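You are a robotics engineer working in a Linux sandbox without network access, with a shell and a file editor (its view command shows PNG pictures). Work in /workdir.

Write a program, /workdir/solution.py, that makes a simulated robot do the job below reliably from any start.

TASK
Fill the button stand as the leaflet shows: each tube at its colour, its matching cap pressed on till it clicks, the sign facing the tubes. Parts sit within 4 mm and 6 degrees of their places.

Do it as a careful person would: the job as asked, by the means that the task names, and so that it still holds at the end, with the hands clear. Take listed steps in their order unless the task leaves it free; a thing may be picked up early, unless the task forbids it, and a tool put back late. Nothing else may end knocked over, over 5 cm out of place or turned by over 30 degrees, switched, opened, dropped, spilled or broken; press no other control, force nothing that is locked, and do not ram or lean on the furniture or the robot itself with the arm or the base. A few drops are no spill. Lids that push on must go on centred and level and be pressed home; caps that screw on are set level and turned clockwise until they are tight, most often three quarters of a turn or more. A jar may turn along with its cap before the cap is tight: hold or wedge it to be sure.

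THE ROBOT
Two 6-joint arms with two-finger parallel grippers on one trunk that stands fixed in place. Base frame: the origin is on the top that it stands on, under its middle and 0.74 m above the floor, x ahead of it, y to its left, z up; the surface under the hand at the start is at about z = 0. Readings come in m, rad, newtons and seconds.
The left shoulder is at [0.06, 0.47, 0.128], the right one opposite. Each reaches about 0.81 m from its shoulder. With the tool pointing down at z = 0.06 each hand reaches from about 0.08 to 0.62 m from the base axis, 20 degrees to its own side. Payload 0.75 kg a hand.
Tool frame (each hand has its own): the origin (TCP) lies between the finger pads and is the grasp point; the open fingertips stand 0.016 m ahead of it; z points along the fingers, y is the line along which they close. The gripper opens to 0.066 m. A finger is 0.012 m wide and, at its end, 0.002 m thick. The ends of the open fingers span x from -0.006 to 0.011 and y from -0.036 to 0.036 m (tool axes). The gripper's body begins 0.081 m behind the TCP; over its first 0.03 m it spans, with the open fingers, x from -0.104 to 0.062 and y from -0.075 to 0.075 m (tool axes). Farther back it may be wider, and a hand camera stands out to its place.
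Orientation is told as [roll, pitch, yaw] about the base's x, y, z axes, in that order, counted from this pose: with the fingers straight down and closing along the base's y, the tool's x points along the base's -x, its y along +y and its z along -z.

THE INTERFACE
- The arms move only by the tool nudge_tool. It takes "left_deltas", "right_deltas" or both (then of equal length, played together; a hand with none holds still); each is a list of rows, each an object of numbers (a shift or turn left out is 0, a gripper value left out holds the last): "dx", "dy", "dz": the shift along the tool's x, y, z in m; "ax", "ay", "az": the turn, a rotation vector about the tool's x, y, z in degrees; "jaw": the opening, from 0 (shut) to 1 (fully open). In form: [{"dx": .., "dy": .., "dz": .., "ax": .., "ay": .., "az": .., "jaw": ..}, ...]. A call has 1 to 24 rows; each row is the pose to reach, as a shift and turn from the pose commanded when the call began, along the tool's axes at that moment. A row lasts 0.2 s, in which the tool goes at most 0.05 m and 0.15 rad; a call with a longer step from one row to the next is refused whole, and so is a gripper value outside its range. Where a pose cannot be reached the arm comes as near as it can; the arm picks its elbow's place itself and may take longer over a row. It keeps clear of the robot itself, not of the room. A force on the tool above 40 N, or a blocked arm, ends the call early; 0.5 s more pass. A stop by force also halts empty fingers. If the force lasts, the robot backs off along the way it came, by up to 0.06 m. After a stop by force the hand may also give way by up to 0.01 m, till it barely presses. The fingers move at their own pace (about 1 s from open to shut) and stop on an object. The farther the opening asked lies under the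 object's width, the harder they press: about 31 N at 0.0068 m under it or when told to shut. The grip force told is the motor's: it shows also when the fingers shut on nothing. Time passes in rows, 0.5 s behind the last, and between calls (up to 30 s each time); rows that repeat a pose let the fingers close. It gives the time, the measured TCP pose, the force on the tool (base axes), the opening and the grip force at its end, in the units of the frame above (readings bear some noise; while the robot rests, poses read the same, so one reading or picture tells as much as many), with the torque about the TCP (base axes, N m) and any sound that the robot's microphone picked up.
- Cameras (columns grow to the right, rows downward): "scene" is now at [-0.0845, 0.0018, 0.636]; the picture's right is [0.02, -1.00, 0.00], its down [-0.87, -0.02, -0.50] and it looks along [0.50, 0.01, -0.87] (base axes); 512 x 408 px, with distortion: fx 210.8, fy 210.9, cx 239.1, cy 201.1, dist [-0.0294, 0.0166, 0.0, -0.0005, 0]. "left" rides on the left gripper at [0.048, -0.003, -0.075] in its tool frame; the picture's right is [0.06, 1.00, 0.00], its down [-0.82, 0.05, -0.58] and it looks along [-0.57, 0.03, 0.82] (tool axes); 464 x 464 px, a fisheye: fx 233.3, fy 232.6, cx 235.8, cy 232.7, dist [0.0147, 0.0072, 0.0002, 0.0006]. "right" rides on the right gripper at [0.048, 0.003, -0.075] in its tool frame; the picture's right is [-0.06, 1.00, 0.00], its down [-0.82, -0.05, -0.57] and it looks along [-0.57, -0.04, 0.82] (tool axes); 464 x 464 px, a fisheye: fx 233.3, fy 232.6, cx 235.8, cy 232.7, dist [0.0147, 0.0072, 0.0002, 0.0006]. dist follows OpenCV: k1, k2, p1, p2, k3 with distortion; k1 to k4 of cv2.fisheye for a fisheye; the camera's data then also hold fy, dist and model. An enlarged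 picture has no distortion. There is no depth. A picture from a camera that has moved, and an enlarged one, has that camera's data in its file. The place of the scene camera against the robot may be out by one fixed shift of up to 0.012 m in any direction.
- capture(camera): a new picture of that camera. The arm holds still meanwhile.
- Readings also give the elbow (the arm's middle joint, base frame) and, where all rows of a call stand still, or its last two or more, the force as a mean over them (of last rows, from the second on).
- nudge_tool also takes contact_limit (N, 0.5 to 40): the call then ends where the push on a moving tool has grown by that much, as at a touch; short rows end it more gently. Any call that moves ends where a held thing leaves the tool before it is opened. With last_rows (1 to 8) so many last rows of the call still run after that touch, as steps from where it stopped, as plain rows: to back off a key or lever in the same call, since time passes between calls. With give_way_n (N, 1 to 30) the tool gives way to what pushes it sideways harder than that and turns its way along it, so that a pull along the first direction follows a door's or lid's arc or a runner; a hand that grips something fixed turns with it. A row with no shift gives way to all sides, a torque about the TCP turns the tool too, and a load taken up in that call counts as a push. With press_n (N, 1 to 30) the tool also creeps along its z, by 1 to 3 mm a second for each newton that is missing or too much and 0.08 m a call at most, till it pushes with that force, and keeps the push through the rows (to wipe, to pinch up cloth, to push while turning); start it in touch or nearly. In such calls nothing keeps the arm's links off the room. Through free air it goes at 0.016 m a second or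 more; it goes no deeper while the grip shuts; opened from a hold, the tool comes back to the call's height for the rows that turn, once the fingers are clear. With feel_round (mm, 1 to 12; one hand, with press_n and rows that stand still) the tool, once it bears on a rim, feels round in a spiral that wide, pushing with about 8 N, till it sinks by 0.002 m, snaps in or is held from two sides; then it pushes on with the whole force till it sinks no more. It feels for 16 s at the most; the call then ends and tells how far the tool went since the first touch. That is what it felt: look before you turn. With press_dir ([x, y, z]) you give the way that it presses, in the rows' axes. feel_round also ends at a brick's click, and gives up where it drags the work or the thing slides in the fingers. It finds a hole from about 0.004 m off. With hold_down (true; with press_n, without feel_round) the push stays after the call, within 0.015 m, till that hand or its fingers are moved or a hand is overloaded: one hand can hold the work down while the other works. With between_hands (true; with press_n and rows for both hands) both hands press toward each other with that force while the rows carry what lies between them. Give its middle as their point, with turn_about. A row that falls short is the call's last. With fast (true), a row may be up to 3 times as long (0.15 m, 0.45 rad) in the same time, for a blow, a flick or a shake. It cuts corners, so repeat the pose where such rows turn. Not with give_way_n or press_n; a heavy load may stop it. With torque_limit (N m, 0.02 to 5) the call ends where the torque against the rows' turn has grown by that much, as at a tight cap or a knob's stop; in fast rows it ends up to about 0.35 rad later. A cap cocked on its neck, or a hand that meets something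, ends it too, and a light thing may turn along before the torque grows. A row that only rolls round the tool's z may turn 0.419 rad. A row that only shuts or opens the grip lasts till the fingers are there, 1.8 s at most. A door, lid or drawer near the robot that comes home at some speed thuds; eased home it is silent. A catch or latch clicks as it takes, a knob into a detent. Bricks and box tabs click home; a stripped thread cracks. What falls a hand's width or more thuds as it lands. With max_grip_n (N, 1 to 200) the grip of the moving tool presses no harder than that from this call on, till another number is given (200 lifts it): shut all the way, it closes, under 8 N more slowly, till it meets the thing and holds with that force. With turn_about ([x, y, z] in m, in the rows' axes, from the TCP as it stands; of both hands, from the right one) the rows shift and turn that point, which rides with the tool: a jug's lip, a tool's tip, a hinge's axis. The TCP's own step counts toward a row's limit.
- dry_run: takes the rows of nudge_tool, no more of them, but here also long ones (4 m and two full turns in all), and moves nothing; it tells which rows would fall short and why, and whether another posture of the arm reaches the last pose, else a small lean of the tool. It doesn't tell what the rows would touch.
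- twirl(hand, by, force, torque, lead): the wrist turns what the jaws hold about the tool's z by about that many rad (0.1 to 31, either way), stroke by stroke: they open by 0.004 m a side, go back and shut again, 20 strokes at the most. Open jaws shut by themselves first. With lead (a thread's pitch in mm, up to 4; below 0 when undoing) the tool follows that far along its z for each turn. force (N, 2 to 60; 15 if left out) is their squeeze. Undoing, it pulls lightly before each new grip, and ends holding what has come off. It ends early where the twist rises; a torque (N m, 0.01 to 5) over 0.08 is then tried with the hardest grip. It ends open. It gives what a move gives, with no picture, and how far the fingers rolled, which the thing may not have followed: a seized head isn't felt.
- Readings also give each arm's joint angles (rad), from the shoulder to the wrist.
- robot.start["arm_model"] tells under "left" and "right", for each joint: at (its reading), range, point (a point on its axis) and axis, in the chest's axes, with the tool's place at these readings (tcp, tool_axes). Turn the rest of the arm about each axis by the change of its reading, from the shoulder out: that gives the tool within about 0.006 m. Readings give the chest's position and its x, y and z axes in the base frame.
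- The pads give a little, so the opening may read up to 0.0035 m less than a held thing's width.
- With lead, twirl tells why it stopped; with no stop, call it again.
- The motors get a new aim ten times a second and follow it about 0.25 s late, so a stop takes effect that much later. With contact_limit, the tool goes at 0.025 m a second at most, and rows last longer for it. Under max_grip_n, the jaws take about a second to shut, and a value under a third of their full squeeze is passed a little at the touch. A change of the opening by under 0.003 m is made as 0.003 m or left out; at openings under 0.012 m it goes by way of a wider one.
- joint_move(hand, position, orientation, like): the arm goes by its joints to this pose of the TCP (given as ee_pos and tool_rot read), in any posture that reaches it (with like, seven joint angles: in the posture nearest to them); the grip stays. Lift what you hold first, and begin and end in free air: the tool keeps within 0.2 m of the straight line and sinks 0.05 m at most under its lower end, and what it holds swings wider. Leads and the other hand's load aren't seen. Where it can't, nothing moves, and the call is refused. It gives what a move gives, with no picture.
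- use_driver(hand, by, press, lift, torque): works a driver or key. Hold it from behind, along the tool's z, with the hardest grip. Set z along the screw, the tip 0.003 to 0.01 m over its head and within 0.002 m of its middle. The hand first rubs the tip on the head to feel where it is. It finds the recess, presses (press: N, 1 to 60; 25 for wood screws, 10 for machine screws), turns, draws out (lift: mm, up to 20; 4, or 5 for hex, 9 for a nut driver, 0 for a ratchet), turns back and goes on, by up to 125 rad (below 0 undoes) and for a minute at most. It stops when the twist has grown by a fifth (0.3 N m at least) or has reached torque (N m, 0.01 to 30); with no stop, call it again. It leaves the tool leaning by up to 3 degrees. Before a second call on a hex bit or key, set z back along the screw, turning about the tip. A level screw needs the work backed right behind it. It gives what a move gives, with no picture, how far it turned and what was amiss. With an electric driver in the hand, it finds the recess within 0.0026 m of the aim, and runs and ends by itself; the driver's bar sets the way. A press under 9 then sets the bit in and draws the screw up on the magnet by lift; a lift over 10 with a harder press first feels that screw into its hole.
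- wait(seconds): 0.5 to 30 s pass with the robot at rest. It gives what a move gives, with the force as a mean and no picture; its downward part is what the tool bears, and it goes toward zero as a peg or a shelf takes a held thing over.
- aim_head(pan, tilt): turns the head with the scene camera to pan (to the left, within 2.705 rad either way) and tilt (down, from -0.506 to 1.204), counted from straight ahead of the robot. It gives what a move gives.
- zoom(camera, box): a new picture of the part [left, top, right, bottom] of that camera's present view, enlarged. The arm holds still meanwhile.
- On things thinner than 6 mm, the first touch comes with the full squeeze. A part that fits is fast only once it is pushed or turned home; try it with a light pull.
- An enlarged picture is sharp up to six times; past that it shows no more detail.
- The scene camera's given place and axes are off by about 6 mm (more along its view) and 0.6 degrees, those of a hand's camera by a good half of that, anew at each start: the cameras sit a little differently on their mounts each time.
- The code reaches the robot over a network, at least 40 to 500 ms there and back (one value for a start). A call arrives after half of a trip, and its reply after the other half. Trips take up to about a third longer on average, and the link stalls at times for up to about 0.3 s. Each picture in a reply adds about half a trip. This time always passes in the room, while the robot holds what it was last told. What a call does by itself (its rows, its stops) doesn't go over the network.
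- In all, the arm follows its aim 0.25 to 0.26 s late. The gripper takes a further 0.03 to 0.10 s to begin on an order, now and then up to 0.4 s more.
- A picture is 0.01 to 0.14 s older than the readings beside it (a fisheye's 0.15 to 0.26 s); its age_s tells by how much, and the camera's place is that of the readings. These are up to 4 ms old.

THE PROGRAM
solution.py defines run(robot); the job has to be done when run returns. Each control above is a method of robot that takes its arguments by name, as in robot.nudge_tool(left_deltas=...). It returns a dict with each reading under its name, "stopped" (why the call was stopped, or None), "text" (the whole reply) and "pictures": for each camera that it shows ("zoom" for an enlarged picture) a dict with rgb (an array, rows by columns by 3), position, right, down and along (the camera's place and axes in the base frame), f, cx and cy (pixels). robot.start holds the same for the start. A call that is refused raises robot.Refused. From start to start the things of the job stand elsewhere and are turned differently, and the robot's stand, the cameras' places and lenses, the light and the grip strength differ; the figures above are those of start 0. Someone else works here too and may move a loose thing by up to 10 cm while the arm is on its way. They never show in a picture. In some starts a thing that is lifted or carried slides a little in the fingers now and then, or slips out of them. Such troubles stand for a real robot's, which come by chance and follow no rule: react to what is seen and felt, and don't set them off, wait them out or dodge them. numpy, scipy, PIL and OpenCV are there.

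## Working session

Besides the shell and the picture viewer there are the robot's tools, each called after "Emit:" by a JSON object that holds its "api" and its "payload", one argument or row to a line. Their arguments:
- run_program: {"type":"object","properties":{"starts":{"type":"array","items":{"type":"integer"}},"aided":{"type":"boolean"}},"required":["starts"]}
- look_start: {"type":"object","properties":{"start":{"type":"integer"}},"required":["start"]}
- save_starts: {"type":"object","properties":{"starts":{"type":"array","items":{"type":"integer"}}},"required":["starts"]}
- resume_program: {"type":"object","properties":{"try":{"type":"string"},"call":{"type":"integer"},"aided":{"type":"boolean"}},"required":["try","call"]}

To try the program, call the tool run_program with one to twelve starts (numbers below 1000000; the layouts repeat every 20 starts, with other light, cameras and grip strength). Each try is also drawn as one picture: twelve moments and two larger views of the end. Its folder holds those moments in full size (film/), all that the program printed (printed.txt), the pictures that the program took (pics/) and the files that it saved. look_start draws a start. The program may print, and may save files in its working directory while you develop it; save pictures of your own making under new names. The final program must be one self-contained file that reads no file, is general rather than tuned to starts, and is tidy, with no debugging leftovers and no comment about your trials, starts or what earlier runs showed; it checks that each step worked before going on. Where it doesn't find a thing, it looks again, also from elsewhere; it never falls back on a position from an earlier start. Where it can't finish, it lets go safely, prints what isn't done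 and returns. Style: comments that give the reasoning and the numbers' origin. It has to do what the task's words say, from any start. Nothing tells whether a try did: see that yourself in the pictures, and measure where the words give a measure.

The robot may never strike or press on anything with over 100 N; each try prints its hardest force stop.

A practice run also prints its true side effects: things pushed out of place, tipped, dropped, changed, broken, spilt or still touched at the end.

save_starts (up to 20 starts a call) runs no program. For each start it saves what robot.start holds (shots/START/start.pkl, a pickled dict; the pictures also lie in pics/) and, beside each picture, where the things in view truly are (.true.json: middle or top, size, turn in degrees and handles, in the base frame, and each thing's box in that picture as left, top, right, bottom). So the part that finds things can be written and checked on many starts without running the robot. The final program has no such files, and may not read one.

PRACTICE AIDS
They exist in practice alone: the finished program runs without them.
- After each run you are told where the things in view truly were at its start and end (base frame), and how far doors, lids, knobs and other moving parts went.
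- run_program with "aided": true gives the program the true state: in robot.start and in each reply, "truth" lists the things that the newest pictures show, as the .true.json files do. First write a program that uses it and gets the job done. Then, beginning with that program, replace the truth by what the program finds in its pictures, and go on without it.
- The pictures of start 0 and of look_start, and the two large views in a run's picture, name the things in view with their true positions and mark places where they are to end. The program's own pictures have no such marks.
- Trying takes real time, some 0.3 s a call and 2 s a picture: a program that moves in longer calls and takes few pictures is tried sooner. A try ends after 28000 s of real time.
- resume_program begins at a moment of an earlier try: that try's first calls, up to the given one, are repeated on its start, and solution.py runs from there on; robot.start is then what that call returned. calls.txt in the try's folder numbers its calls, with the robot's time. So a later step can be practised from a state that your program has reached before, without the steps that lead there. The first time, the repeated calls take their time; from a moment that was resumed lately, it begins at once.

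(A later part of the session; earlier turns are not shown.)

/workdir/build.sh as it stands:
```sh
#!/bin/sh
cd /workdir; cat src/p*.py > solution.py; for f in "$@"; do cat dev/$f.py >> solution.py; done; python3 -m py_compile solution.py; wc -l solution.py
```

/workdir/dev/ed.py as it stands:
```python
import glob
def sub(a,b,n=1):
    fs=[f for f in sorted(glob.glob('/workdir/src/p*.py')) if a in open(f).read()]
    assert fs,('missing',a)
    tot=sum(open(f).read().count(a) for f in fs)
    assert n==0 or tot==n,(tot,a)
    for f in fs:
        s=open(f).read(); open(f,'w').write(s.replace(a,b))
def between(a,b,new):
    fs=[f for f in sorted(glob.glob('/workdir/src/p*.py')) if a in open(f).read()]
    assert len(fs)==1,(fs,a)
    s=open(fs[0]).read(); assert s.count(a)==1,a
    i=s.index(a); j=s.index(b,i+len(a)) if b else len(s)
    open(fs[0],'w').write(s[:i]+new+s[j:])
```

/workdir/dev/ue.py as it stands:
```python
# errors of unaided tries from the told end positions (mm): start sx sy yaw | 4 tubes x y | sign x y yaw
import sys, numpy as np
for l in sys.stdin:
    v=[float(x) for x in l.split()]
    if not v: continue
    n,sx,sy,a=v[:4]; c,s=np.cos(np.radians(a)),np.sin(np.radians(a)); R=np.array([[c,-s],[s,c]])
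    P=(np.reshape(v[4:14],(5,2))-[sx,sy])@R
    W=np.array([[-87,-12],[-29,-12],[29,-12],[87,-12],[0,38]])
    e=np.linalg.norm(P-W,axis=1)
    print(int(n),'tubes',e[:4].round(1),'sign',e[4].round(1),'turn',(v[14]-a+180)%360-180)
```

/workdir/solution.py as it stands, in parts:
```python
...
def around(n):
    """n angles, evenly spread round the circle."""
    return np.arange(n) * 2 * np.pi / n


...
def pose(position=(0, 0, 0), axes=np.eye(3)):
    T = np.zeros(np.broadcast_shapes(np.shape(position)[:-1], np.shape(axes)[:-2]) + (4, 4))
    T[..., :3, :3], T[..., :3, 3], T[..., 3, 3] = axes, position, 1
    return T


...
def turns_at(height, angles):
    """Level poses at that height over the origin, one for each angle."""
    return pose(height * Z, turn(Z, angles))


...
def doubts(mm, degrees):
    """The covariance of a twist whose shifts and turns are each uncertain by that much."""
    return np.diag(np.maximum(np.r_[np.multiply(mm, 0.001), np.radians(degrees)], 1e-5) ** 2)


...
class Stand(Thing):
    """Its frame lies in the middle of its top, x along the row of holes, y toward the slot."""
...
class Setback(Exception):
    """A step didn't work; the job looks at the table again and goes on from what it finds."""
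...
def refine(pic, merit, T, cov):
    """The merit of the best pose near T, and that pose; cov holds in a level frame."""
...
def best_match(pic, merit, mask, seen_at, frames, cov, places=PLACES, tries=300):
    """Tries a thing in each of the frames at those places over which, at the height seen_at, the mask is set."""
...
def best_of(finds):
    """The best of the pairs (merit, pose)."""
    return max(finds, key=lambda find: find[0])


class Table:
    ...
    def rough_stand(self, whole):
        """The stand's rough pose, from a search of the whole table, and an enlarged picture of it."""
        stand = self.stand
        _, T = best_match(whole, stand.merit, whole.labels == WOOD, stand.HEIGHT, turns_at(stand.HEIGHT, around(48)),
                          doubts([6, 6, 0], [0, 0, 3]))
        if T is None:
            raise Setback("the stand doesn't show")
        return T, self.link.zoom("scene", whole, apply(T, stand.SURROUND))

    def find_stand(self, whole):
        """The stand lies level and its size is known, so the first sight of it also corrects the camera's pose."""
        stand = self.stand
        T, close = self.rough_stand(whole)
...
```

```bash
cd /workdir/dev && python3 - <<'E'
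from ed import *
sub('''        """The stand's rough pose, from a search of the whole table, and an enlarged picture of it."""
        stand = self.stand
        _, T = best_match(whole, stand.merit, whole.labels == WOOD, stand.HEIGHT, turns_at(stand.HEIGHT, around(48)),
                          doubts([6, 6, 0], [0, 0, 3]))
        if T is None:
            raise Setback("the stand doesn't show")
''','''        """The stand's rough pose, from a search of the whole table, and an enlarged picture of it.

        One hole off along the row, three holes and their marks still match; so the poses on either side are tried too.
        """
        stand, cov, frames = self.stand, doubts([6, 6, 0], [0, 0, 3]), turns_at(Stand.HEIGHT, around(48))
        _, T = best_match(whole, stand.merit, whole.labels == WOOD, stand.HEIGHT, frames, cov)
        if T is None:
            raise Setback("the stand doesn't show")
        pitch = stand.HOLES[1] - stand.HOLES[0]
        _, T = best_of(refine(whole, stand.merit, T @ pose(k * pitch), cov) for k in (-1, 0, 1))
''')
E
cd /workdir && ./build.sh && awk 'length>120' solution.py; diff old/final_v2.py solution.py; cp solution.py old/final_v4.py; cp -r src old/src_l
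```

```text
2024 solution.py
1368,1371c1368,1373
<         """The stand's rough pose, from a search of the whole table, and an enlarged picture of it."""
<         stand = self.stand
<         _, T = best_match(whole, stand.merit, whole.labels == WOOD, stand.HEIGHT, turns_at(stand.HEIGHT, around(48)),
<                           doubts([6, 6, 0], [0, 0, 3]))
---
>         """The stand's rough pose, from a search of the whole table, and an enlarged picture of it.
> 
>         One hole off along the row, three holes and their marks still match; so the poses on either side are tried too.
>         """
>         stand, cov, frames = self.stand, doubts([6, 6, 0], [0, 0, 3]), turns_at(Stand.HEIGHT, around(48))
>         _, T = best_match(whole, stand.merit, whole.labels == WOOD, stand.HEIGHT, frames, cov)
1373a1376,1377
>         pitch = stand.HOLES[1] - stand.HOLES[0]
>         _, T = best_of(refine(whole, stand.merit, T @ pose(k * pitch), cov) for k in (-1, 0, 1))
```

Emit:
{"api": "run_program", "payload": {
  "starts": [258,260,263,264,267,269,271,274,275,278,279]
}}

```text
start 258: the program ran to its end; ended at 832 s after 435 calls; force stops 0; side effects: none; picture: runs/053_start258/film.png
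truly, at the start (base frame, m): button stand middle [0.387, 0.061, 0.02], turned -178.0 degrees; red button tube middle [0.356, 0.176, 0.045], turned 157.0 degrees; yellow button tube middle [0.491, 0.186, 0.045], turned -167.0 degrees; green button tube middle [0.273, 0.172, 0.045], turned -42.0 degrees; blue button tube middle [0.41, 0.281, 0.045], turned -34.0 degrees; buttons sign middle [0.573, -0.143, 0.085], turned -89.0 degrees; red button cap middle [0.436, -0.136, 0.01], turned 16.0 degrees; yellow button cap middle [0.199, -0.026, 0.01], turned -58.0 degrees; green button cap middle [0.429, -0.273, 0.01], turned 91.0 degrees; blue button cap middle [0.175, -0.205, 0.01], turned 50.0 degrees; leaflet middle [0.647, 0.187, 0.133], turned -91.0 degrees; sign holder middle [0.573, -0.143, 0.015], turned -89.0 degrees
truly, at the end (base frame, m): button stand middle [0.387, 0.062, 0.02], turned -178.0 degrees; red button tube middle [0.474, 0.076, 0.059], turned 142.0 degrees; yellow button tube middle [0.415, 0.074, 0.059], turned -180.0 degrees; green button tube middle [0.358, 0.073, 0.059], turned -25.0 degrees; blue button tube middle [0.3, 0.071, 0.059], turned -51.0 degrees; buttons sign middle [0.388, 0.026, 0.094], turned -178.0 degrees; red button cap middle [0.474, 0.076, 0.1], turned 32.0 degrees; yellow button cap middle [0.415, 0.074, 0.1], turned -56.0 degrees; green button cap middle [0.358, 0.073, 0.1], turned 154.0 degrees; blue button cap middle [0.3, 0.071, 0.1], turned 83.0 degrees; orange sieve middle [0.26, 0.558, 0.012], turned -65.0 degrees; purple sieve middle [0.385, 0.558, 0.012], turned 35.0 degrees; catch pan middle [0.26, 0.688, 0.012], turned -90.0 degrees; green sieve middle [0.385, 0.688, 0.012], turned -15.0 degrees; bead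 funnel middle [0.495, 0.71, 0.035], turned -90.0 degrees
red cap: the red cap left the fingers
All tubes, caps and the sign are in place.

start 260: the program ran to its end; ended at 769 s after 353 calls; force stops 0; side effects: none; picture: runs/053_start260/film.png
truly, at the start (base frame, m): button stand middle [0.374, -0.044, 0.02], turned 59.0 degrees; red button tube middle [0.272, 0.271, 0.045], turned 178.0 degrees; yellow button tube middle [0.259, 0.212, 0.045], turned 80.0 degrees; green button tube middle [0.174, 0.058, 0.045], turned 1.0 degrees; blue button tube middle [0.431, 0.181, 0.045], turned -19.0 degrees; buttons sign middle [0.453, -0.293, 0.085], turned -95.0 degrees; red button cap middle [0.355, -0.302, 0.01], turned -96.0 degrees; yellow button cap middle [0.221, -0.192, 0.01], turned -1.0 degrees; green button cap middle [0.253, -0.277, 0.01], turned -143.0 degrees; blue button cap middle [0.113, -0.202, 0.01], turned 154.0 degrees; sign holder middle [0.453, -0.293, 0.015], turned -95.0 degrees; leaflet middle [0.632, 0.091, 0.133], turned -88.0 degrees
truly, at the end (base frame, m): button stand middle [0.374, -0.044, 0.02], turned 59.0 degrees; red button tube middle [0.341, -0.125, 0.059], turned 146.0 degrees; yellow button tube middle [0.369, -0.076, 0.059], turned 109.0 degrees; green button tube middle [0.399, -0.026, 0.059], turned -29.0 degrees; blue button tube middle [0.429, 0.024, 0.059], turned -52.0 degrees; buttons sign middle [0.342, -0.025, 0.094], turned 59.0 degrees; red button cap middle [0.341, -0.125, 0.1], turned -127.0 degrees; yellow button cap middle [0.369, -0.076, 0.1], turned 13.0 degrees; green button cap middle [0.399, -0.026, 0.1], turned -172.0 degrees; blue button cap middle [0.429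, 0.024, 0.1], turned 77.0 degrees; orange sieve middle [0.26, 0.508, 0.012], turned -65.0 degrees; purple sieve middle [0.385, 0.508, 0.012], turned 35.0 degrees; catch pan middle [0.26, 0.638, 0.012], turned -90.0 degrees; sign holder middle [0.454, -0.293, 0.015], turned -96.0 degrees; green sieve middle [0.385, 0.638, 0.012], turned -15.0 degrees; bead funnel middle [0.495, 0.66, 0.035], turned -90.0 degrees
All tubes, caps and the sign are in place.

start 263: the program ran to its end; ended at 661 s after 361 calls; force stops 0; side effects: none; picture: runs/053_start263/film.png
truly, at the start (base frame, m): button stand middle [0.397, 0.043, 0.02], turned 2.0 degrees; red button tube middle [0.438, 0.226, 0.045], turned -106.0 degrees; yellow button tube middle [0.384, 0.37, 0.045], turned 138.0 degrees; green button tube middle [0.282, 0.178, 0.045], turned 44.0 degrees; blue button tube middle [0.285, 0.262, 0.045], turned 141.0 degrees; buttons sign middle [0.479, -0.209, 0.085], turned -81.0 degrees; red button cap middle [0.301, -0.121, 0.01], turned 64.0 degrees; yellow button cap middle [0.222, -0.014, 0.01], turned 156.0 degrees; green button cap middle [0.27, -0.285, 0.01], turned -113.0 degrees; blue button cap middle [0.105, -0.133, 0.01], turned 168.0 degrees; sign holder middle [0.479, -0.209, 0.015], turned -81.0 degrees; leaflet middle [0.643, 0.114, 0.133], turned -92.0 degrees
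truly, at the end (base frame, m): button stand middle [0.397, 0.043, 0.02], turned 2.0 degrees; red button tube middle [0.311, 0.027, 0.059], turned -135.0 degrees; yellow button tube middle [0.369, 0.03, 0.059], turned 116.0 degrees; green button tube middle [0.427, 0.032, 0.059], turned 73.0 degrees; blue button tube middle [0.484, 0.035, 0.059], turned -172.0 degrees; buttons sign middle [0.395, 0.078, 0.094], turned 2.0 degrees; red button cap middle [0.311, 0.027, 0.1], turned 51.0 degrees; yellow button cap middle [0.369, 0.03, 0.1], turned 127.0 degrees; green button cap middle [0.427, 0.032, 0.1], turned -171.0 degrees; blue button cap middle [0.484, 0.035, 0.1], turned -114.0 degrees; orange sieve middle [0.26, 0.558, 0.012], turned -65.0 degrees; purple sieve middle [0.385, 0.558, 0.012], turned 35.0 degrees; catch pan middle [0.26, 0.688, 0.012], turned -90.0 degrees; green sieve middle [0.385, 0.688, 0.012], turned -15.0 degrees; sign holder middle [0.472, -0.21, 0.015], turned -81.0 degrees; bead funnel middle [0.495, 0.71, 0.035], turned -90.0 degrees
sign: it isn't seen down in its slot
All tubes, caps and the sign are in place.

start 264: the program ran to its end; ended at 651 s after 371 calls; force stops 0; side effects: none; picture: runs/053_start264/film.png
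truly, at the start (base frame, m): button stand middle [0.4, -0.065, 0.02], turned 15.0 degrees; red button tube middle [0.286, 0.284, 0.045], turned 56.0 degrees; yellow button tube middle [0.358, 0.252, 0.045], turned -144.0 degrees; green button tube middle [0.173, 0.13, 0.045], turned -43.0 degrees; blue button tube middle [0.306, 0.17, 0.045], turned 95.0 degrees; buttons sign middle [0.452, -0.361, 0.085], turned -65.0 degrees; red button cap middle [0.349, -0.214, 0.01], turned 104.0 degrees; yellow button cap middle [0.143, -0.113, 0.01], turned 96.0 degrees; green button cap middle [0.317, -0.287, 0.01], turned 28.0 degrees; blue button cap middle [0.25, -0.279, 0.01], turned 119.0 degrees; sign holder middle [0.452, -0.361, 0.015], turned -65.0 degrees; leaflet middle [0.658, 0.043, 0.133], turned -91.0 degrees; purple sieve middle [0.385, 0.458, 0.012], turned 35.0 degrees; orange sieve middle [0.26, 0.458, 0.012], turned -65.0 degrees
truly, at the end (base frame, m): button stand middle [0.4, -0.065, 0.02], turned 15.0 degrees; red button tube middle [0.319, -0.099, 0.059], turned 71.0 degrees; yellow button tube middle [0.376, -0.084, 0.059], turned 142.0 degrees; green button tube middle [0.431, -0.07, 0.059], turned -74.0 degrees; blue button tube middle [0.487, -0.054, 0.059], turned 37.0 degrees; buttons sign middle [0.389, -0.029, 0.094], turned 15.0 degrees; red button cap middle [0.319, -0.099, 0.1], turned 134.0 degrees; yellow button cap middle [0.376, -0.084, 0.1], turned 66.0 degrees; green button cap middle [0.431, -0.07, 0.1], turned 89.0 degrees; blue button cap middle [0.487, -0.054, 0.1], turned 76.0 degrees; orange sieve middle [0.26, 0.458, 0.012], turned -65.0 degrees; purple sieve middle [0.385, 0.458, 0.012], turned 35.0 degrees; catch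 pan middle [0.26, 0.588, 0.012], turned -90.0 degrees; sign holder middle [0.447, -0.364, 0.015], turned -66.0 degrees; green sieve middle [0.385, 0.588, 0.012], turned -15.0 degrees; bead funnel middle [0.495, 0.61, 0.035], turned -90.0 degrees
All tubes, caps and the sign are in place.

start 267: the program ran to its end; ended at 777 s after 365 calls; force stops 0; side effects: none; picture: runs/053_start267/film.png
truly, at the start (base frame, m): button stand middle [0.318, -0.006, 0.02], turned 10.0 degrees; red button tube middle [0.282, 0.3, 0.045], turned -11.0 degrees; yellow button tube middle [0.416, 0.229, 0.045], turned 76.0 degrees; green button tube middle [0.073, 0.081, 0.045], turned -174.0 degrees; blue button tube middle [0.259, 0.138, 0.045], turned -102.0 degrees; buttons sign middle [0.425, -0.269, 0.085], turned -108.0 degrees; red button cap middle [0.304, -0.125, 0.01], turned 4.0 degrees; yellow button cap middle [0.07, -0.141, 0.01], turned 158.0 degrees; green button cap middle [0.208, -0.325, 0.01], turned -57.0 degrees; blue button cap middle [0.157, -0.184, 0.01], turned -99.0 degrees; sign holder middle [0.425, -0.269, 0.015], turned -108.0 degrees; leaflet middle [0.598, 0.153, 0.133], turned -88.0 degrees
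truly, at the end (base frame, m): button stand middle [0.318, -0.006, 0.02], turned 10.0 degrees; red button tube middle [0.234, -0.034, 0.059], turned -46.0 degrees; yellow button tube middle [0.292, -0.023, 0.059], turned 83.0 degrees; green button tube middle [0.349, -0.012, 0.059], turned -60.0 degrees; blue button tube middle [0.405, -0.003, 0.059], turned -139.0 degrees; buttons sign middle [0.31, 0.033, 0.094], turned 10.0 degrees; red button cap middle [0.234, -0.034, 0.1], turned -14.0 degrees; yellow button cap middle [0.292, -0.023, 0.1], turned 92.0 degrees; green button cap middle [0.349, -0.012, 0.1], turned -2.0 degrees; blue button cap middle [0.405, -0.003, 0.1], turned -91.0 degrees; purple sieve middle [0.335, 0.558, 0.012], turned 35.0 degrees; orange sieve middle [0.21, 0.558, 0.012], turned -65.0 degrees; sign holder middle [0.421, -0.268, 0.015], turned -108.0 degrees; green sieve middle [0.335, 0.688, 0.012], turned -15.0 degrees; catch pan middle [0.21, 0.688, 0.012], turned -90.0 degrees; bead funnel middle [0.445, 0.71, 0.035], turned -90.0 degrees
All tubes, caps and the sign are in place.

start 269: the program ran to its end; ended at 582 s after 327 calls; force stops 0; side effects: none; picture: runs/053_start269/film.png
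truly, at the start (base frame, m): button stand middle [0.33, 0.014, 0.02], turned 43.0 degrees; red button tube middle [0.201, 0.323, 0.045], turned 79.0 degrees; yellow button tube middle [0.341, 0.378, 0.045], turned -104.0 degrees; green button tube middle [0.142, 0.238, 0.045], turned -133.0 degrees; blue button tube middle [0.379, 0.305, 0.045], turned 13.0 degrees; buttons sign middle [0.432, -0.289, 0.085], turned -90.0 degrees; red button cap middle [0.319, -0.185, 0.01], turned -112.0 degrees; yellow button cap middle [0.123, -0.15, 0.01], turned 43.0 degrees; green button cap middle [0.351, -0.287, 0.01], turned 9.0 degrees; blue button cap middle [0.247, -0.306, 0.01], turned -76.0 degrees; sign holder middle [0.432, -0.289, 0.015], turned -90.0 degrees; leaflet middle [0.627, 0.043, 0.133], turned -85.0 degrees; purple sieve middle [0.385, 0.558, 0.012], turned 35.0 degrees; orange sieve middle [0.26, 0.558, 0.012], turned -65.0 degrees
truly, at the end (base frame, m): button stand middle [0.33, 0.014, 0.02], turned 43.0 degrees; red button tube middle [0.275, -0.053, 0.059], turned 0.0 degrees; yellow button tube middle [0.317, -0.016, 0.059], turned -168.0 degrees; green button tube middle [0.36, 0.025, 0.059], turned -150.0 degrees; blue button tube middle [0.402, 0.064, 0.059], turned -48.0 degrees; buttons sign middle [0.306, 0.04, 0.094], turned 42.0 degrees; red button cap middle [0.275, -0.053, 0.1], turned -99.0 degrees; yellow button cap middle [0.317, -0.016, 0.1], turned 25.0 degrees; green button cap middle [0.36, 0.025, 0.1], turned -29.0 degrees; blue button cap middle [0.402, 0.064, 0.1], turned 13.0 degrees; orange sieve middle [0.26, 0.558, 0.012], turned -65.0 degrees; purple sieve middle [0.385, 0.558, 0.012], turned 35.0 degrees; sign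 holder middle [0.431, -0.289, 0.015], turned -91.0 degrees; catch pan middle [0.26, 0.688, 0.012], turned -90.0 degrees; green sieve middle [0.385, 0.688, 0.012], turned -15.0 degrees; bead funnel middle [0.495, 0.71, 0.035], turned -90.0 degrees
green cap: it isn't where it was
All tubes, caps and the sign are in place.

start 271: the program ran to its end; ended at 692 s after 396 calls; force stops 0; side effects: none; picture: runs/053_start271/film.png
truly, at the start (base frame, m): button stand middle [0.318, -0.06, 0.02], turned -101.0 degrees; red button tube middle [0.361, 0.215, 0.045], turned -164.0 degrees; yellow button tube middle [0.243, 0.309, 0.045], turned -96.0 degrees; green button tube middle [0.164, 0.082, 0.045], turned 89.0 degrees; blue button tube middle [0.325, 0.146, 0.045], turned 58.0 degrees; buttons sign middle [0.46, -0.288, 0.085], turned -91.0 degrees; red button cap middle [0.377, -0.281, 0.01], turned -83.0 degrees; yellow button cap middle [0.315, -0.292, 0.01], turned -22.0 degrees; green button cap middle [0.312, -0.377, 0.01], turned -152.0 degrees; blue button cap middle [0.191, -0.276, 0.01], turned -175.0 degrees; sign holder middle [0.46, -0.288, 0.015], turned -91.0 degrees; leaflet middle [0.623, -0.059, 0.133], turned -93.0 degrees
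truly, at the end (base frame, m): button stand middle [0.318, -0.06, 0.02], turned -101.0 degrees; red button tube middle [0.323, 0.028, 0.059], turned -162.0 degrees; yellow button tube middle [0.312, -0.029, 0.059], turned -125.0 degrees; green button tube middle [0.302, -0.086, 0.059], turned 78.0 degrees; blue button tube middle [0.29, -0.142, 0.059], turned -4.0 degrees; buttons sign middle [0.353, -0.067, 0.094], turned -101.0 degrees; red button cap middle [0.323, 0.028, 0.1], turned -18.0 degrees; yellow button cap middle [0.312, -0.029, 0.1], turned -14.0 degrees; green button cap middle [0.302, -0.086, 0.1], turned -133.0 degrees; blue button cap middle [0.29, -0.142, 0.1], turned 174.0 degrees; orange sieve middle [0.26, 0.508, 0.012], turned -65.0 degrees; purple sieve middle [0.385, 0.508, 0.012], turned 35.0 degrees; catch pan middle [0.26, 0.638, 0.012], turned -90.0 degrees; green sieve middle [0.385, 0.638, 0.012], turned -15.0 degrees; sign holder middle [0.458, -0.289, 0.015], turned -91.0 degrees; bead funnel middle [0.495, 0.66, 0.035], turned -90.0 degrees
All tubes, caps and the sign are in place.

start 274: the program ran to its end; ended at 731 s after 397 calls; force stops 0; side effects: none; picture: runs/053_start274/film.png
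truly, at the start (base frame, m): button stand middle [0.269, 0.055, 0.02], turned 18.0 degrees; red button tube middle [0.323, 0.293, 0.045], turned -52.0 degrees; yellow button tube middle [0.431, 0.357, 0.045], turned 88.0 degrees; green button tube middle [0.259, 0.241, 0.045], turned -28.0 degrees; blue button tube middle [0.374, 0.189, 0.045], turned 26.0 degrees; buttons sign middle [0.549, -0.191, 0.085], turned -103.0 degrees; red button cap middle [0.417, -0.129, 0.01], turned -168.0 degrees; yellow button cap middle [0.271, -0.143, 0.01], turned -95.0 degrees; green button cap middle [0.408, -0.227, 0.01], turned 104.0 degrees; blue button cap middle [0.175, -0.104, 0.01], turned -29.0 degrees; leaflet middle [0.615, 0.141, 0.133], turned -76.0 degrees; sign holder middle [0.549, -0.191, 0.015], turned -103.0 degrees; orange sieve middle [0.26, 0.558, 0.012], turned -65.0 degrees; purple sieve middle [0.385, 0.558, 0.012], turned 35.0 degrees
truly, at the end (base frame, m): button stand middle [0.269, 0.055, 0.02], turned 18.0 degrees; red button tube middle [0.19, 0.016, 0.059], turned -108.0 degrees; yellow button tube middle [0.245, 0.035, 0.059], turned -15.0 degrees; green button tube middle [0.3, 0.054, 0.059], turned 5.0 degrees; blue button tube middle [0.355, 0.071, 0.059], turned 60.0 degrees; buttons sign middle [0.256, 0.091, 0.094], turned 18.0 degrees; red button cap middle [0.19, 0.016, 0.1], turned -166.0 degrees; yellow button cap middle [0.245, 0.035, 0.1], turned -90.0 degrees; green button cap middle [0.3, 0.054, 0.1], turned 93.0 degrees; blue button cap middle [0.355, 0.071, 0.1], turned 34.0 degrees; orange sieve middle [0.26, 0.558, 0.012], turned -65.0 degrees; purple sieve middle [0.385, 0.558, 0.012], turned 35.0 degrees; catch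 pan middle [0.26, 0.688, 0.012], turned -90.0 degrees; green sieve middle [0.385, 0.688, 0.012], turned -15.0 degrees; bead funnel middle [0.495, 0.71, 0.035], turned -90.0 degrees; sign holder middle [0.545, -0.192, 0.015], turned -104.0 degrees
yellow cap: the yellow cap left the fingers
All tubes, caps and the sign are in place.

start 275: the program ran to its end; ended at 711 s after 334 calls; force stops 0; side effects: none; picture: runs/053_start275/film.png
truly, at the start (base frame, m): button stand middle [0.217, 0.08, 0.02], turned -4.0 degrees; red button tube middle [0.175, 0.351, 0.045], turned -177.0 degrees; yellow button tube middle [0.332, 0.395, 0.045], turned -79.0 degrees; green button tube middle [0.292, 0.192, 0.045], turned 8.0 degrees; blue button tube middle [0.355, 0.232, 0.045], turned 149.0 degrees; buttons sign middle [0.377, -0.11, 0.085], turned -88.0 degrees; red button cap middle [0.255, -0.134, 0.01], turned 91.0 degrees; yellow button cap middle [0.195, -0.065, 0.01], turned 177.0 degrees; green button cap middle [0.351, -0.261, 0.01], turned -24.0 degrees; blue button cap middle [0.167, -0.164, 0.01], turned 69.0 degrees; sign holder middle [0.377, -0.11, 0.015], turned -88.0 degrees; leaflet middle [0.533, 0.222, 0.133], turned -78.0 degrees; purple sieve middle [0.335, 0.608, 0.012], turned 35.0 degrees; orange sieve middle [0.21, 0.608, 0.012], turned -65.0 degrees
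truly, at the end (base frame, m): button stand middle [0.216, 0.08, 0.02], turned -4.0 degrees; red button tube middle [0.129, 0.074, 0.059], turned 164.0 degrees; yellow button tube middle [0.186, 0.07, 0.059], turned -97.0 degrees; green button tube middle [0.245, 0.067, 0.059], turned -13.0 degrees; blue button tube middle [0.302, 0.062, 0.059], turned 157.0 degrees; buttons sign middle [0.219, 0.12, 0.094], turned -4.0 degrees; red button cap middle [0.129, 0.074, 0.1], turned -169.0 degrees; yellow button cap middle [0.186, 0.07, 0.1], turned -156.0 degrees; green button cap middle [0.245, 0.067, 0.1], turned -87.0 degrees; blue button cap middle [0.302, 0.062, 0.1], turned 106.0 degrees; purple sieve middle [0.335, 0.608, 0.012], turned 35.0 degrees; orange sieve middle [0.21, 0.608, 0.012], turned -65.0 degrees; leaflet middle [0.533, 0.222, 0.133], turned -78.0 degrees; green sieve middle [0.335, 0.738, 0.012], turned -15.0 degrees; catch pan middle [0.21, 0.738, 0.012], turned -90.0 degrees; bead funnel middle [0.445, 0.76, 0.035], turned -90.0 degrees
All tubes, caps and the sign are in place.

start 278: the program ran to its end; ended at 676 s after 370 calls; force stops 0; side effects: none; picture: runs/053_start278/film.png
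truly, at the start (base frame, m): button stand middle [0.387, 0.061, 0.02], turned -178.0 degrees; red button tube middle [0.356, 0.176, 0.045], turned 157.0 degrees; yellow button tube middle [0.491, 0.186, 0.045], turned -167.0 degrees; green button tube middle [0.273, 0.172, 0.045], turned -42.0 degrees; blue button tube middle [0.41, 0.281, 0.045], turned -34.0 degrees; buttons sign middle [0.573, -0.143, 0.085], turned -89.0 degrees; red button cap middle [0.436, -0.136, 0.01], turned 16.0 degrees; yellow button cap middle [0.199, -0.026, 0.01], turned -58.0 degrees; green button cap middle [0.429, -0.273, 0.01], turned 91.0 degrees; blue button cap middle [0.175, -0.205, 0.01], turned 50.0 degrees; sign holder middle [0.573, -0.143, 0.015], turned -89.0 degrees; leaflet middle [0.647, 0.187, 0.133], turned -91.0 degrees
truly, at the end (base frame, m): button stand middle [0.387, 0.062, 0.02], turned -178.0 degrees; red button tube middle [0.473, 0.076, 0.059], turned 143.0 degrees; yellow button tube middle [0.415, 0.075, 0.059], turned 180.0 degrees; green button tube middle [0.358, 0.073, 0.059], turned -24.0 degrees; blue button tube middle [0.3, 0.071, 0.059], turned -50.0 degrees; buttons sign middle [0.388, 0.024, 0.094], turned -178.0 degrees; red button cap middle [0.473, 0.076, 0.1], turned -148.0 degrees; yellow button cap middle [0.415, 0.075, 0.1], turned -41.0 degrees; green button cap middle [0.358, 0.073, 0.1], turned 155.0 degrees; blue button cap middle [0.3, 0.071, 0.1], turned 82.0 degrees; orange sieve middle [0.26, 0.558, 0.012], turned -65.0 degrees; purple sieve middle [0.385, 0.558, 0.012], turned 35.0 degrees; catch pan middle [0.26, 0.688, 0.012], turned -90.0 degrees; green sieve middle [0.385, 0.688, 0.012], turned -15.0 degrees; bead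 funnel middle [0.495, 0.71, 0.035], turned -90.0 degrees
red cap: it isn't where it was
All tubes, caps and the sign are in place.

start 279: the program ran to its end; ended at 619 s after 359 calls; force stops 0; side effects: none; picture: runs/053_start279/film.png
truly, at the start (base frame, m): button stand middle [0.4, -0.107, 0.02], turned -131.0 degrees; red button tube middle [0.485, 0.11, 0.045], turned -113.0 degrees; yellow button tube middle [0.38, 0.228, 0.045], turned -104.0 degrees; green button tube middle [0.21, 0.057, 0.045], turned -73.0 degrees; blue button tube middle [0.376, 0.136, 0.045], turned -99.0 degrees; buttons sign middle [0.479, -0.34, 0.085], turned -75.0 degrees; red button cap middle [0.371, -0.279, 0.01], turned -73.0 degrees; yellow button cap middle [0.188, -0.192, 0.01], turned 70.0 degrees; green button cap middle [0.347, -0.359, 0.01], turned -154.0 degrees; blue button cap middle [0.226, -0.283, 0.01], turned 70.0 degrees; sign holder middle [0.479, -0.34, 0.015], turned -75.0 degrees; leaflet middle [0.653, -0.006, 0.133], turned -92.0 degrees
truly, at the end (base frame, m): button stand middle [0.4, -0.107, 0.02], turned -131.0 degrees; red button tube middle [0.449, -0.033, 0.059], turned -124.0 degrees; yellow button tube middle [0.411, -0.076, 0.059], turned -159.0 degrees; green button tube middle [0.372, -0.12, 0.059], turned -99.0 degrees; blue button tube middle [0.334, -0.165, 0.059], turned -155.0 degrees; buttons sign middle [0.426, -0.13, 0.094], turned -131.0 degrees; red button cap middle [0.449, -0.033, 0.1], turned -114.0 degrees; yellow button cap middle [0.411, -0.076, 0.1], turned 44.0 degrees; green button cap middle [0.372, -0.12, 0.1], turned -135.0 degrees; blue button cap middle [0.334, -0.165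, 0.1], turned 43.0 degrees; orange sieve middle [0.26, 0.458, 0.012], turned -65.0 degrees; purple sieve middle [0.385, 0.458, 0.012], turned 35.0 degrees; catch pan middle [0.26, 0.588, 0.012], turned -90.0 degrees; green sieve middle [0.385, 0.588, 0.012], turned -15.0 degrees; sign holder middle [0.475, -0.341, 0.015], turned -75.0 degrees; bead funnel middle [0.495, 0.61, 0.035], turned -90.0 degrees
All tubes, caps and the sign are in place.
```

```bash
cd /workdir && cmp solution.py old/final_v4.py && echo "solution.py = final_v4" && grep -c -i -E "debug|truth|pickle|open\(|imwrite|TODO" solution.py; python3 dev/ue.py <<'E'
258 387 62 -178 474 76 415 74 358 73 300 71 388 26 -178
260 374 -44 59 341 -125 369 -76 399 -26 429 24 342 -25 59
263 397 43 2 311 27 369 30 427 32 484 35 395 78 2
264 400 -65 15 319 -99 376 -84 431 -70 487 -54 389 -29 15
267 318 -6 10 234 -34 292 -23 349 -12 405 -3 310 33 10
269 330 14 43 275 -53 317 -16 360 25 402 64 306 40 42
271 318 -60 -101 323 28 312 -29 302 -86 290 -142 353 -67 -101
274 269 55 18 190 16 245 35 300 54 355 71 256 91 18
275 216 80 -4 129 74 186 70 245 67 302 62 219 120 -4
278 387 62 -178 473 76 415 75 358 73 300 71 388 24 -178
279 400 -107 -131 449 -33 411 -76 372 -120 334 -165 426 -130 -131
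E
ls runs/053_start263/film
```

```text
solution.py = final_v4
0
258 tubes [1.1 1.2 0.4 0.4] sign 2.0 turn 0.0
260 tubes [1.5 1.  0.7 0.4] sign 0.8 turn 0.0
263 tubes [1.1 0.6 0.6 1. ] sign 3.1 turn 0.0
264 tubes [0.1 0.9 0.9 0.2] sign 1.4 turn 0.0
267 tubes [1.1 0.5 0.9 0.8] sign 2.1 turn 0.0
269 tubes [1.2 1.4 0.6 0.6] sign 2.6 turn -1.0
271 tubes [0.4 0.3 1.3 1.2] sign 2.3 turn 0.0
274 tubes [0.7 0.4 1.5 0.7] sign 1.3 turn 0.0
275 tubes [0.6 0.2 1.3 0.1] sign 2.1 turn 0.0
278 tubes [1.2 0.6 0.4 0.4] sign 0.3 turn 0.0
279 tubes [1.1 1.6 1.  0.3] sign 3.3 turn 0.0
00_0s.png
01_31s.png
02_66s.png
03_105s.png
04_148s.png
05_207s.png
06_257s.png
07_344s.png
08_458s.png
09_513s.png
10_606s.png
11_661s.png
```

View /workdir/runs/053_start263/film.png

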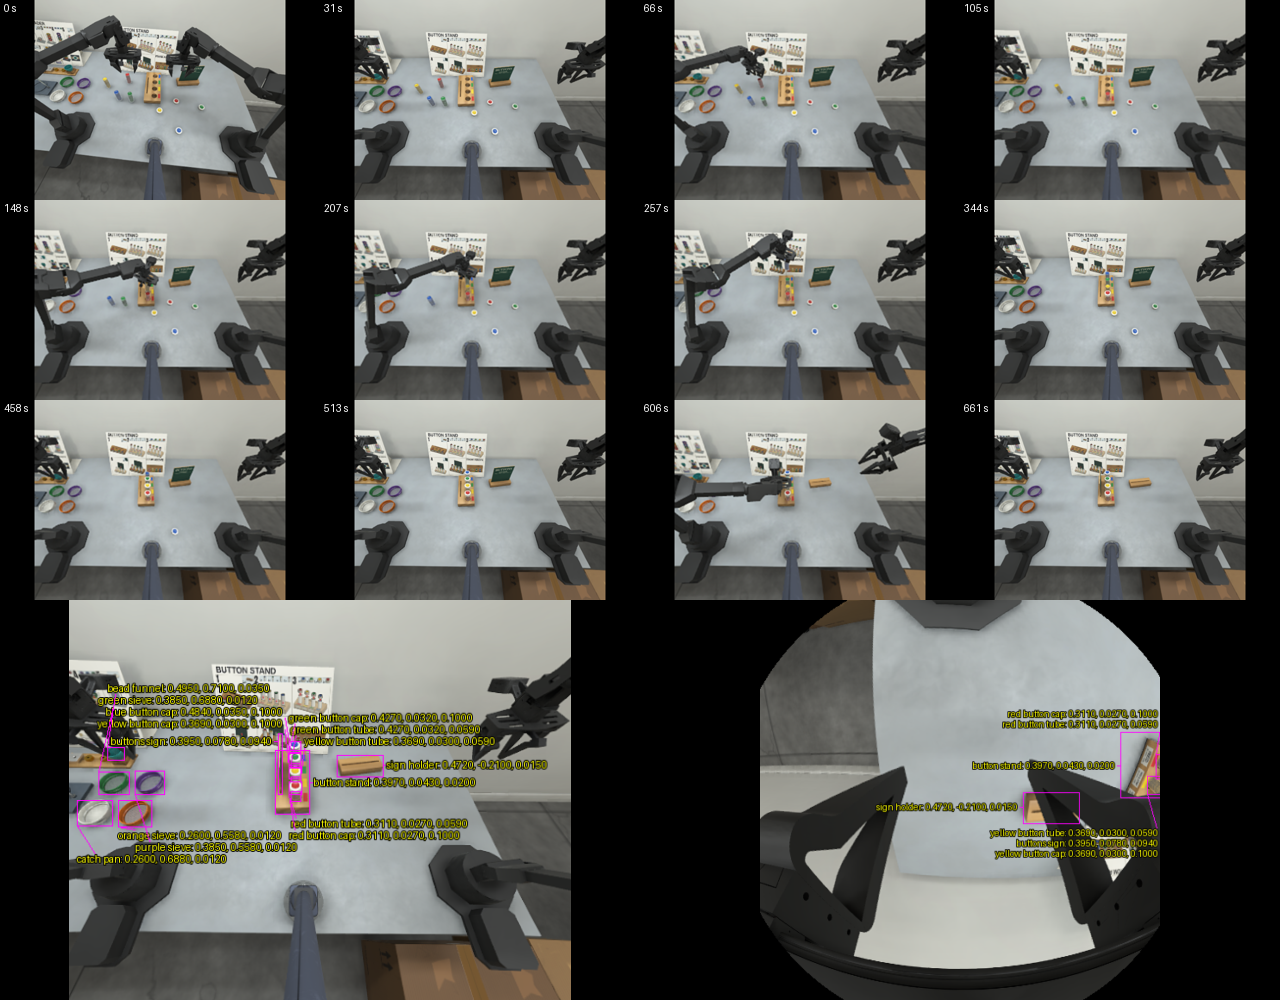

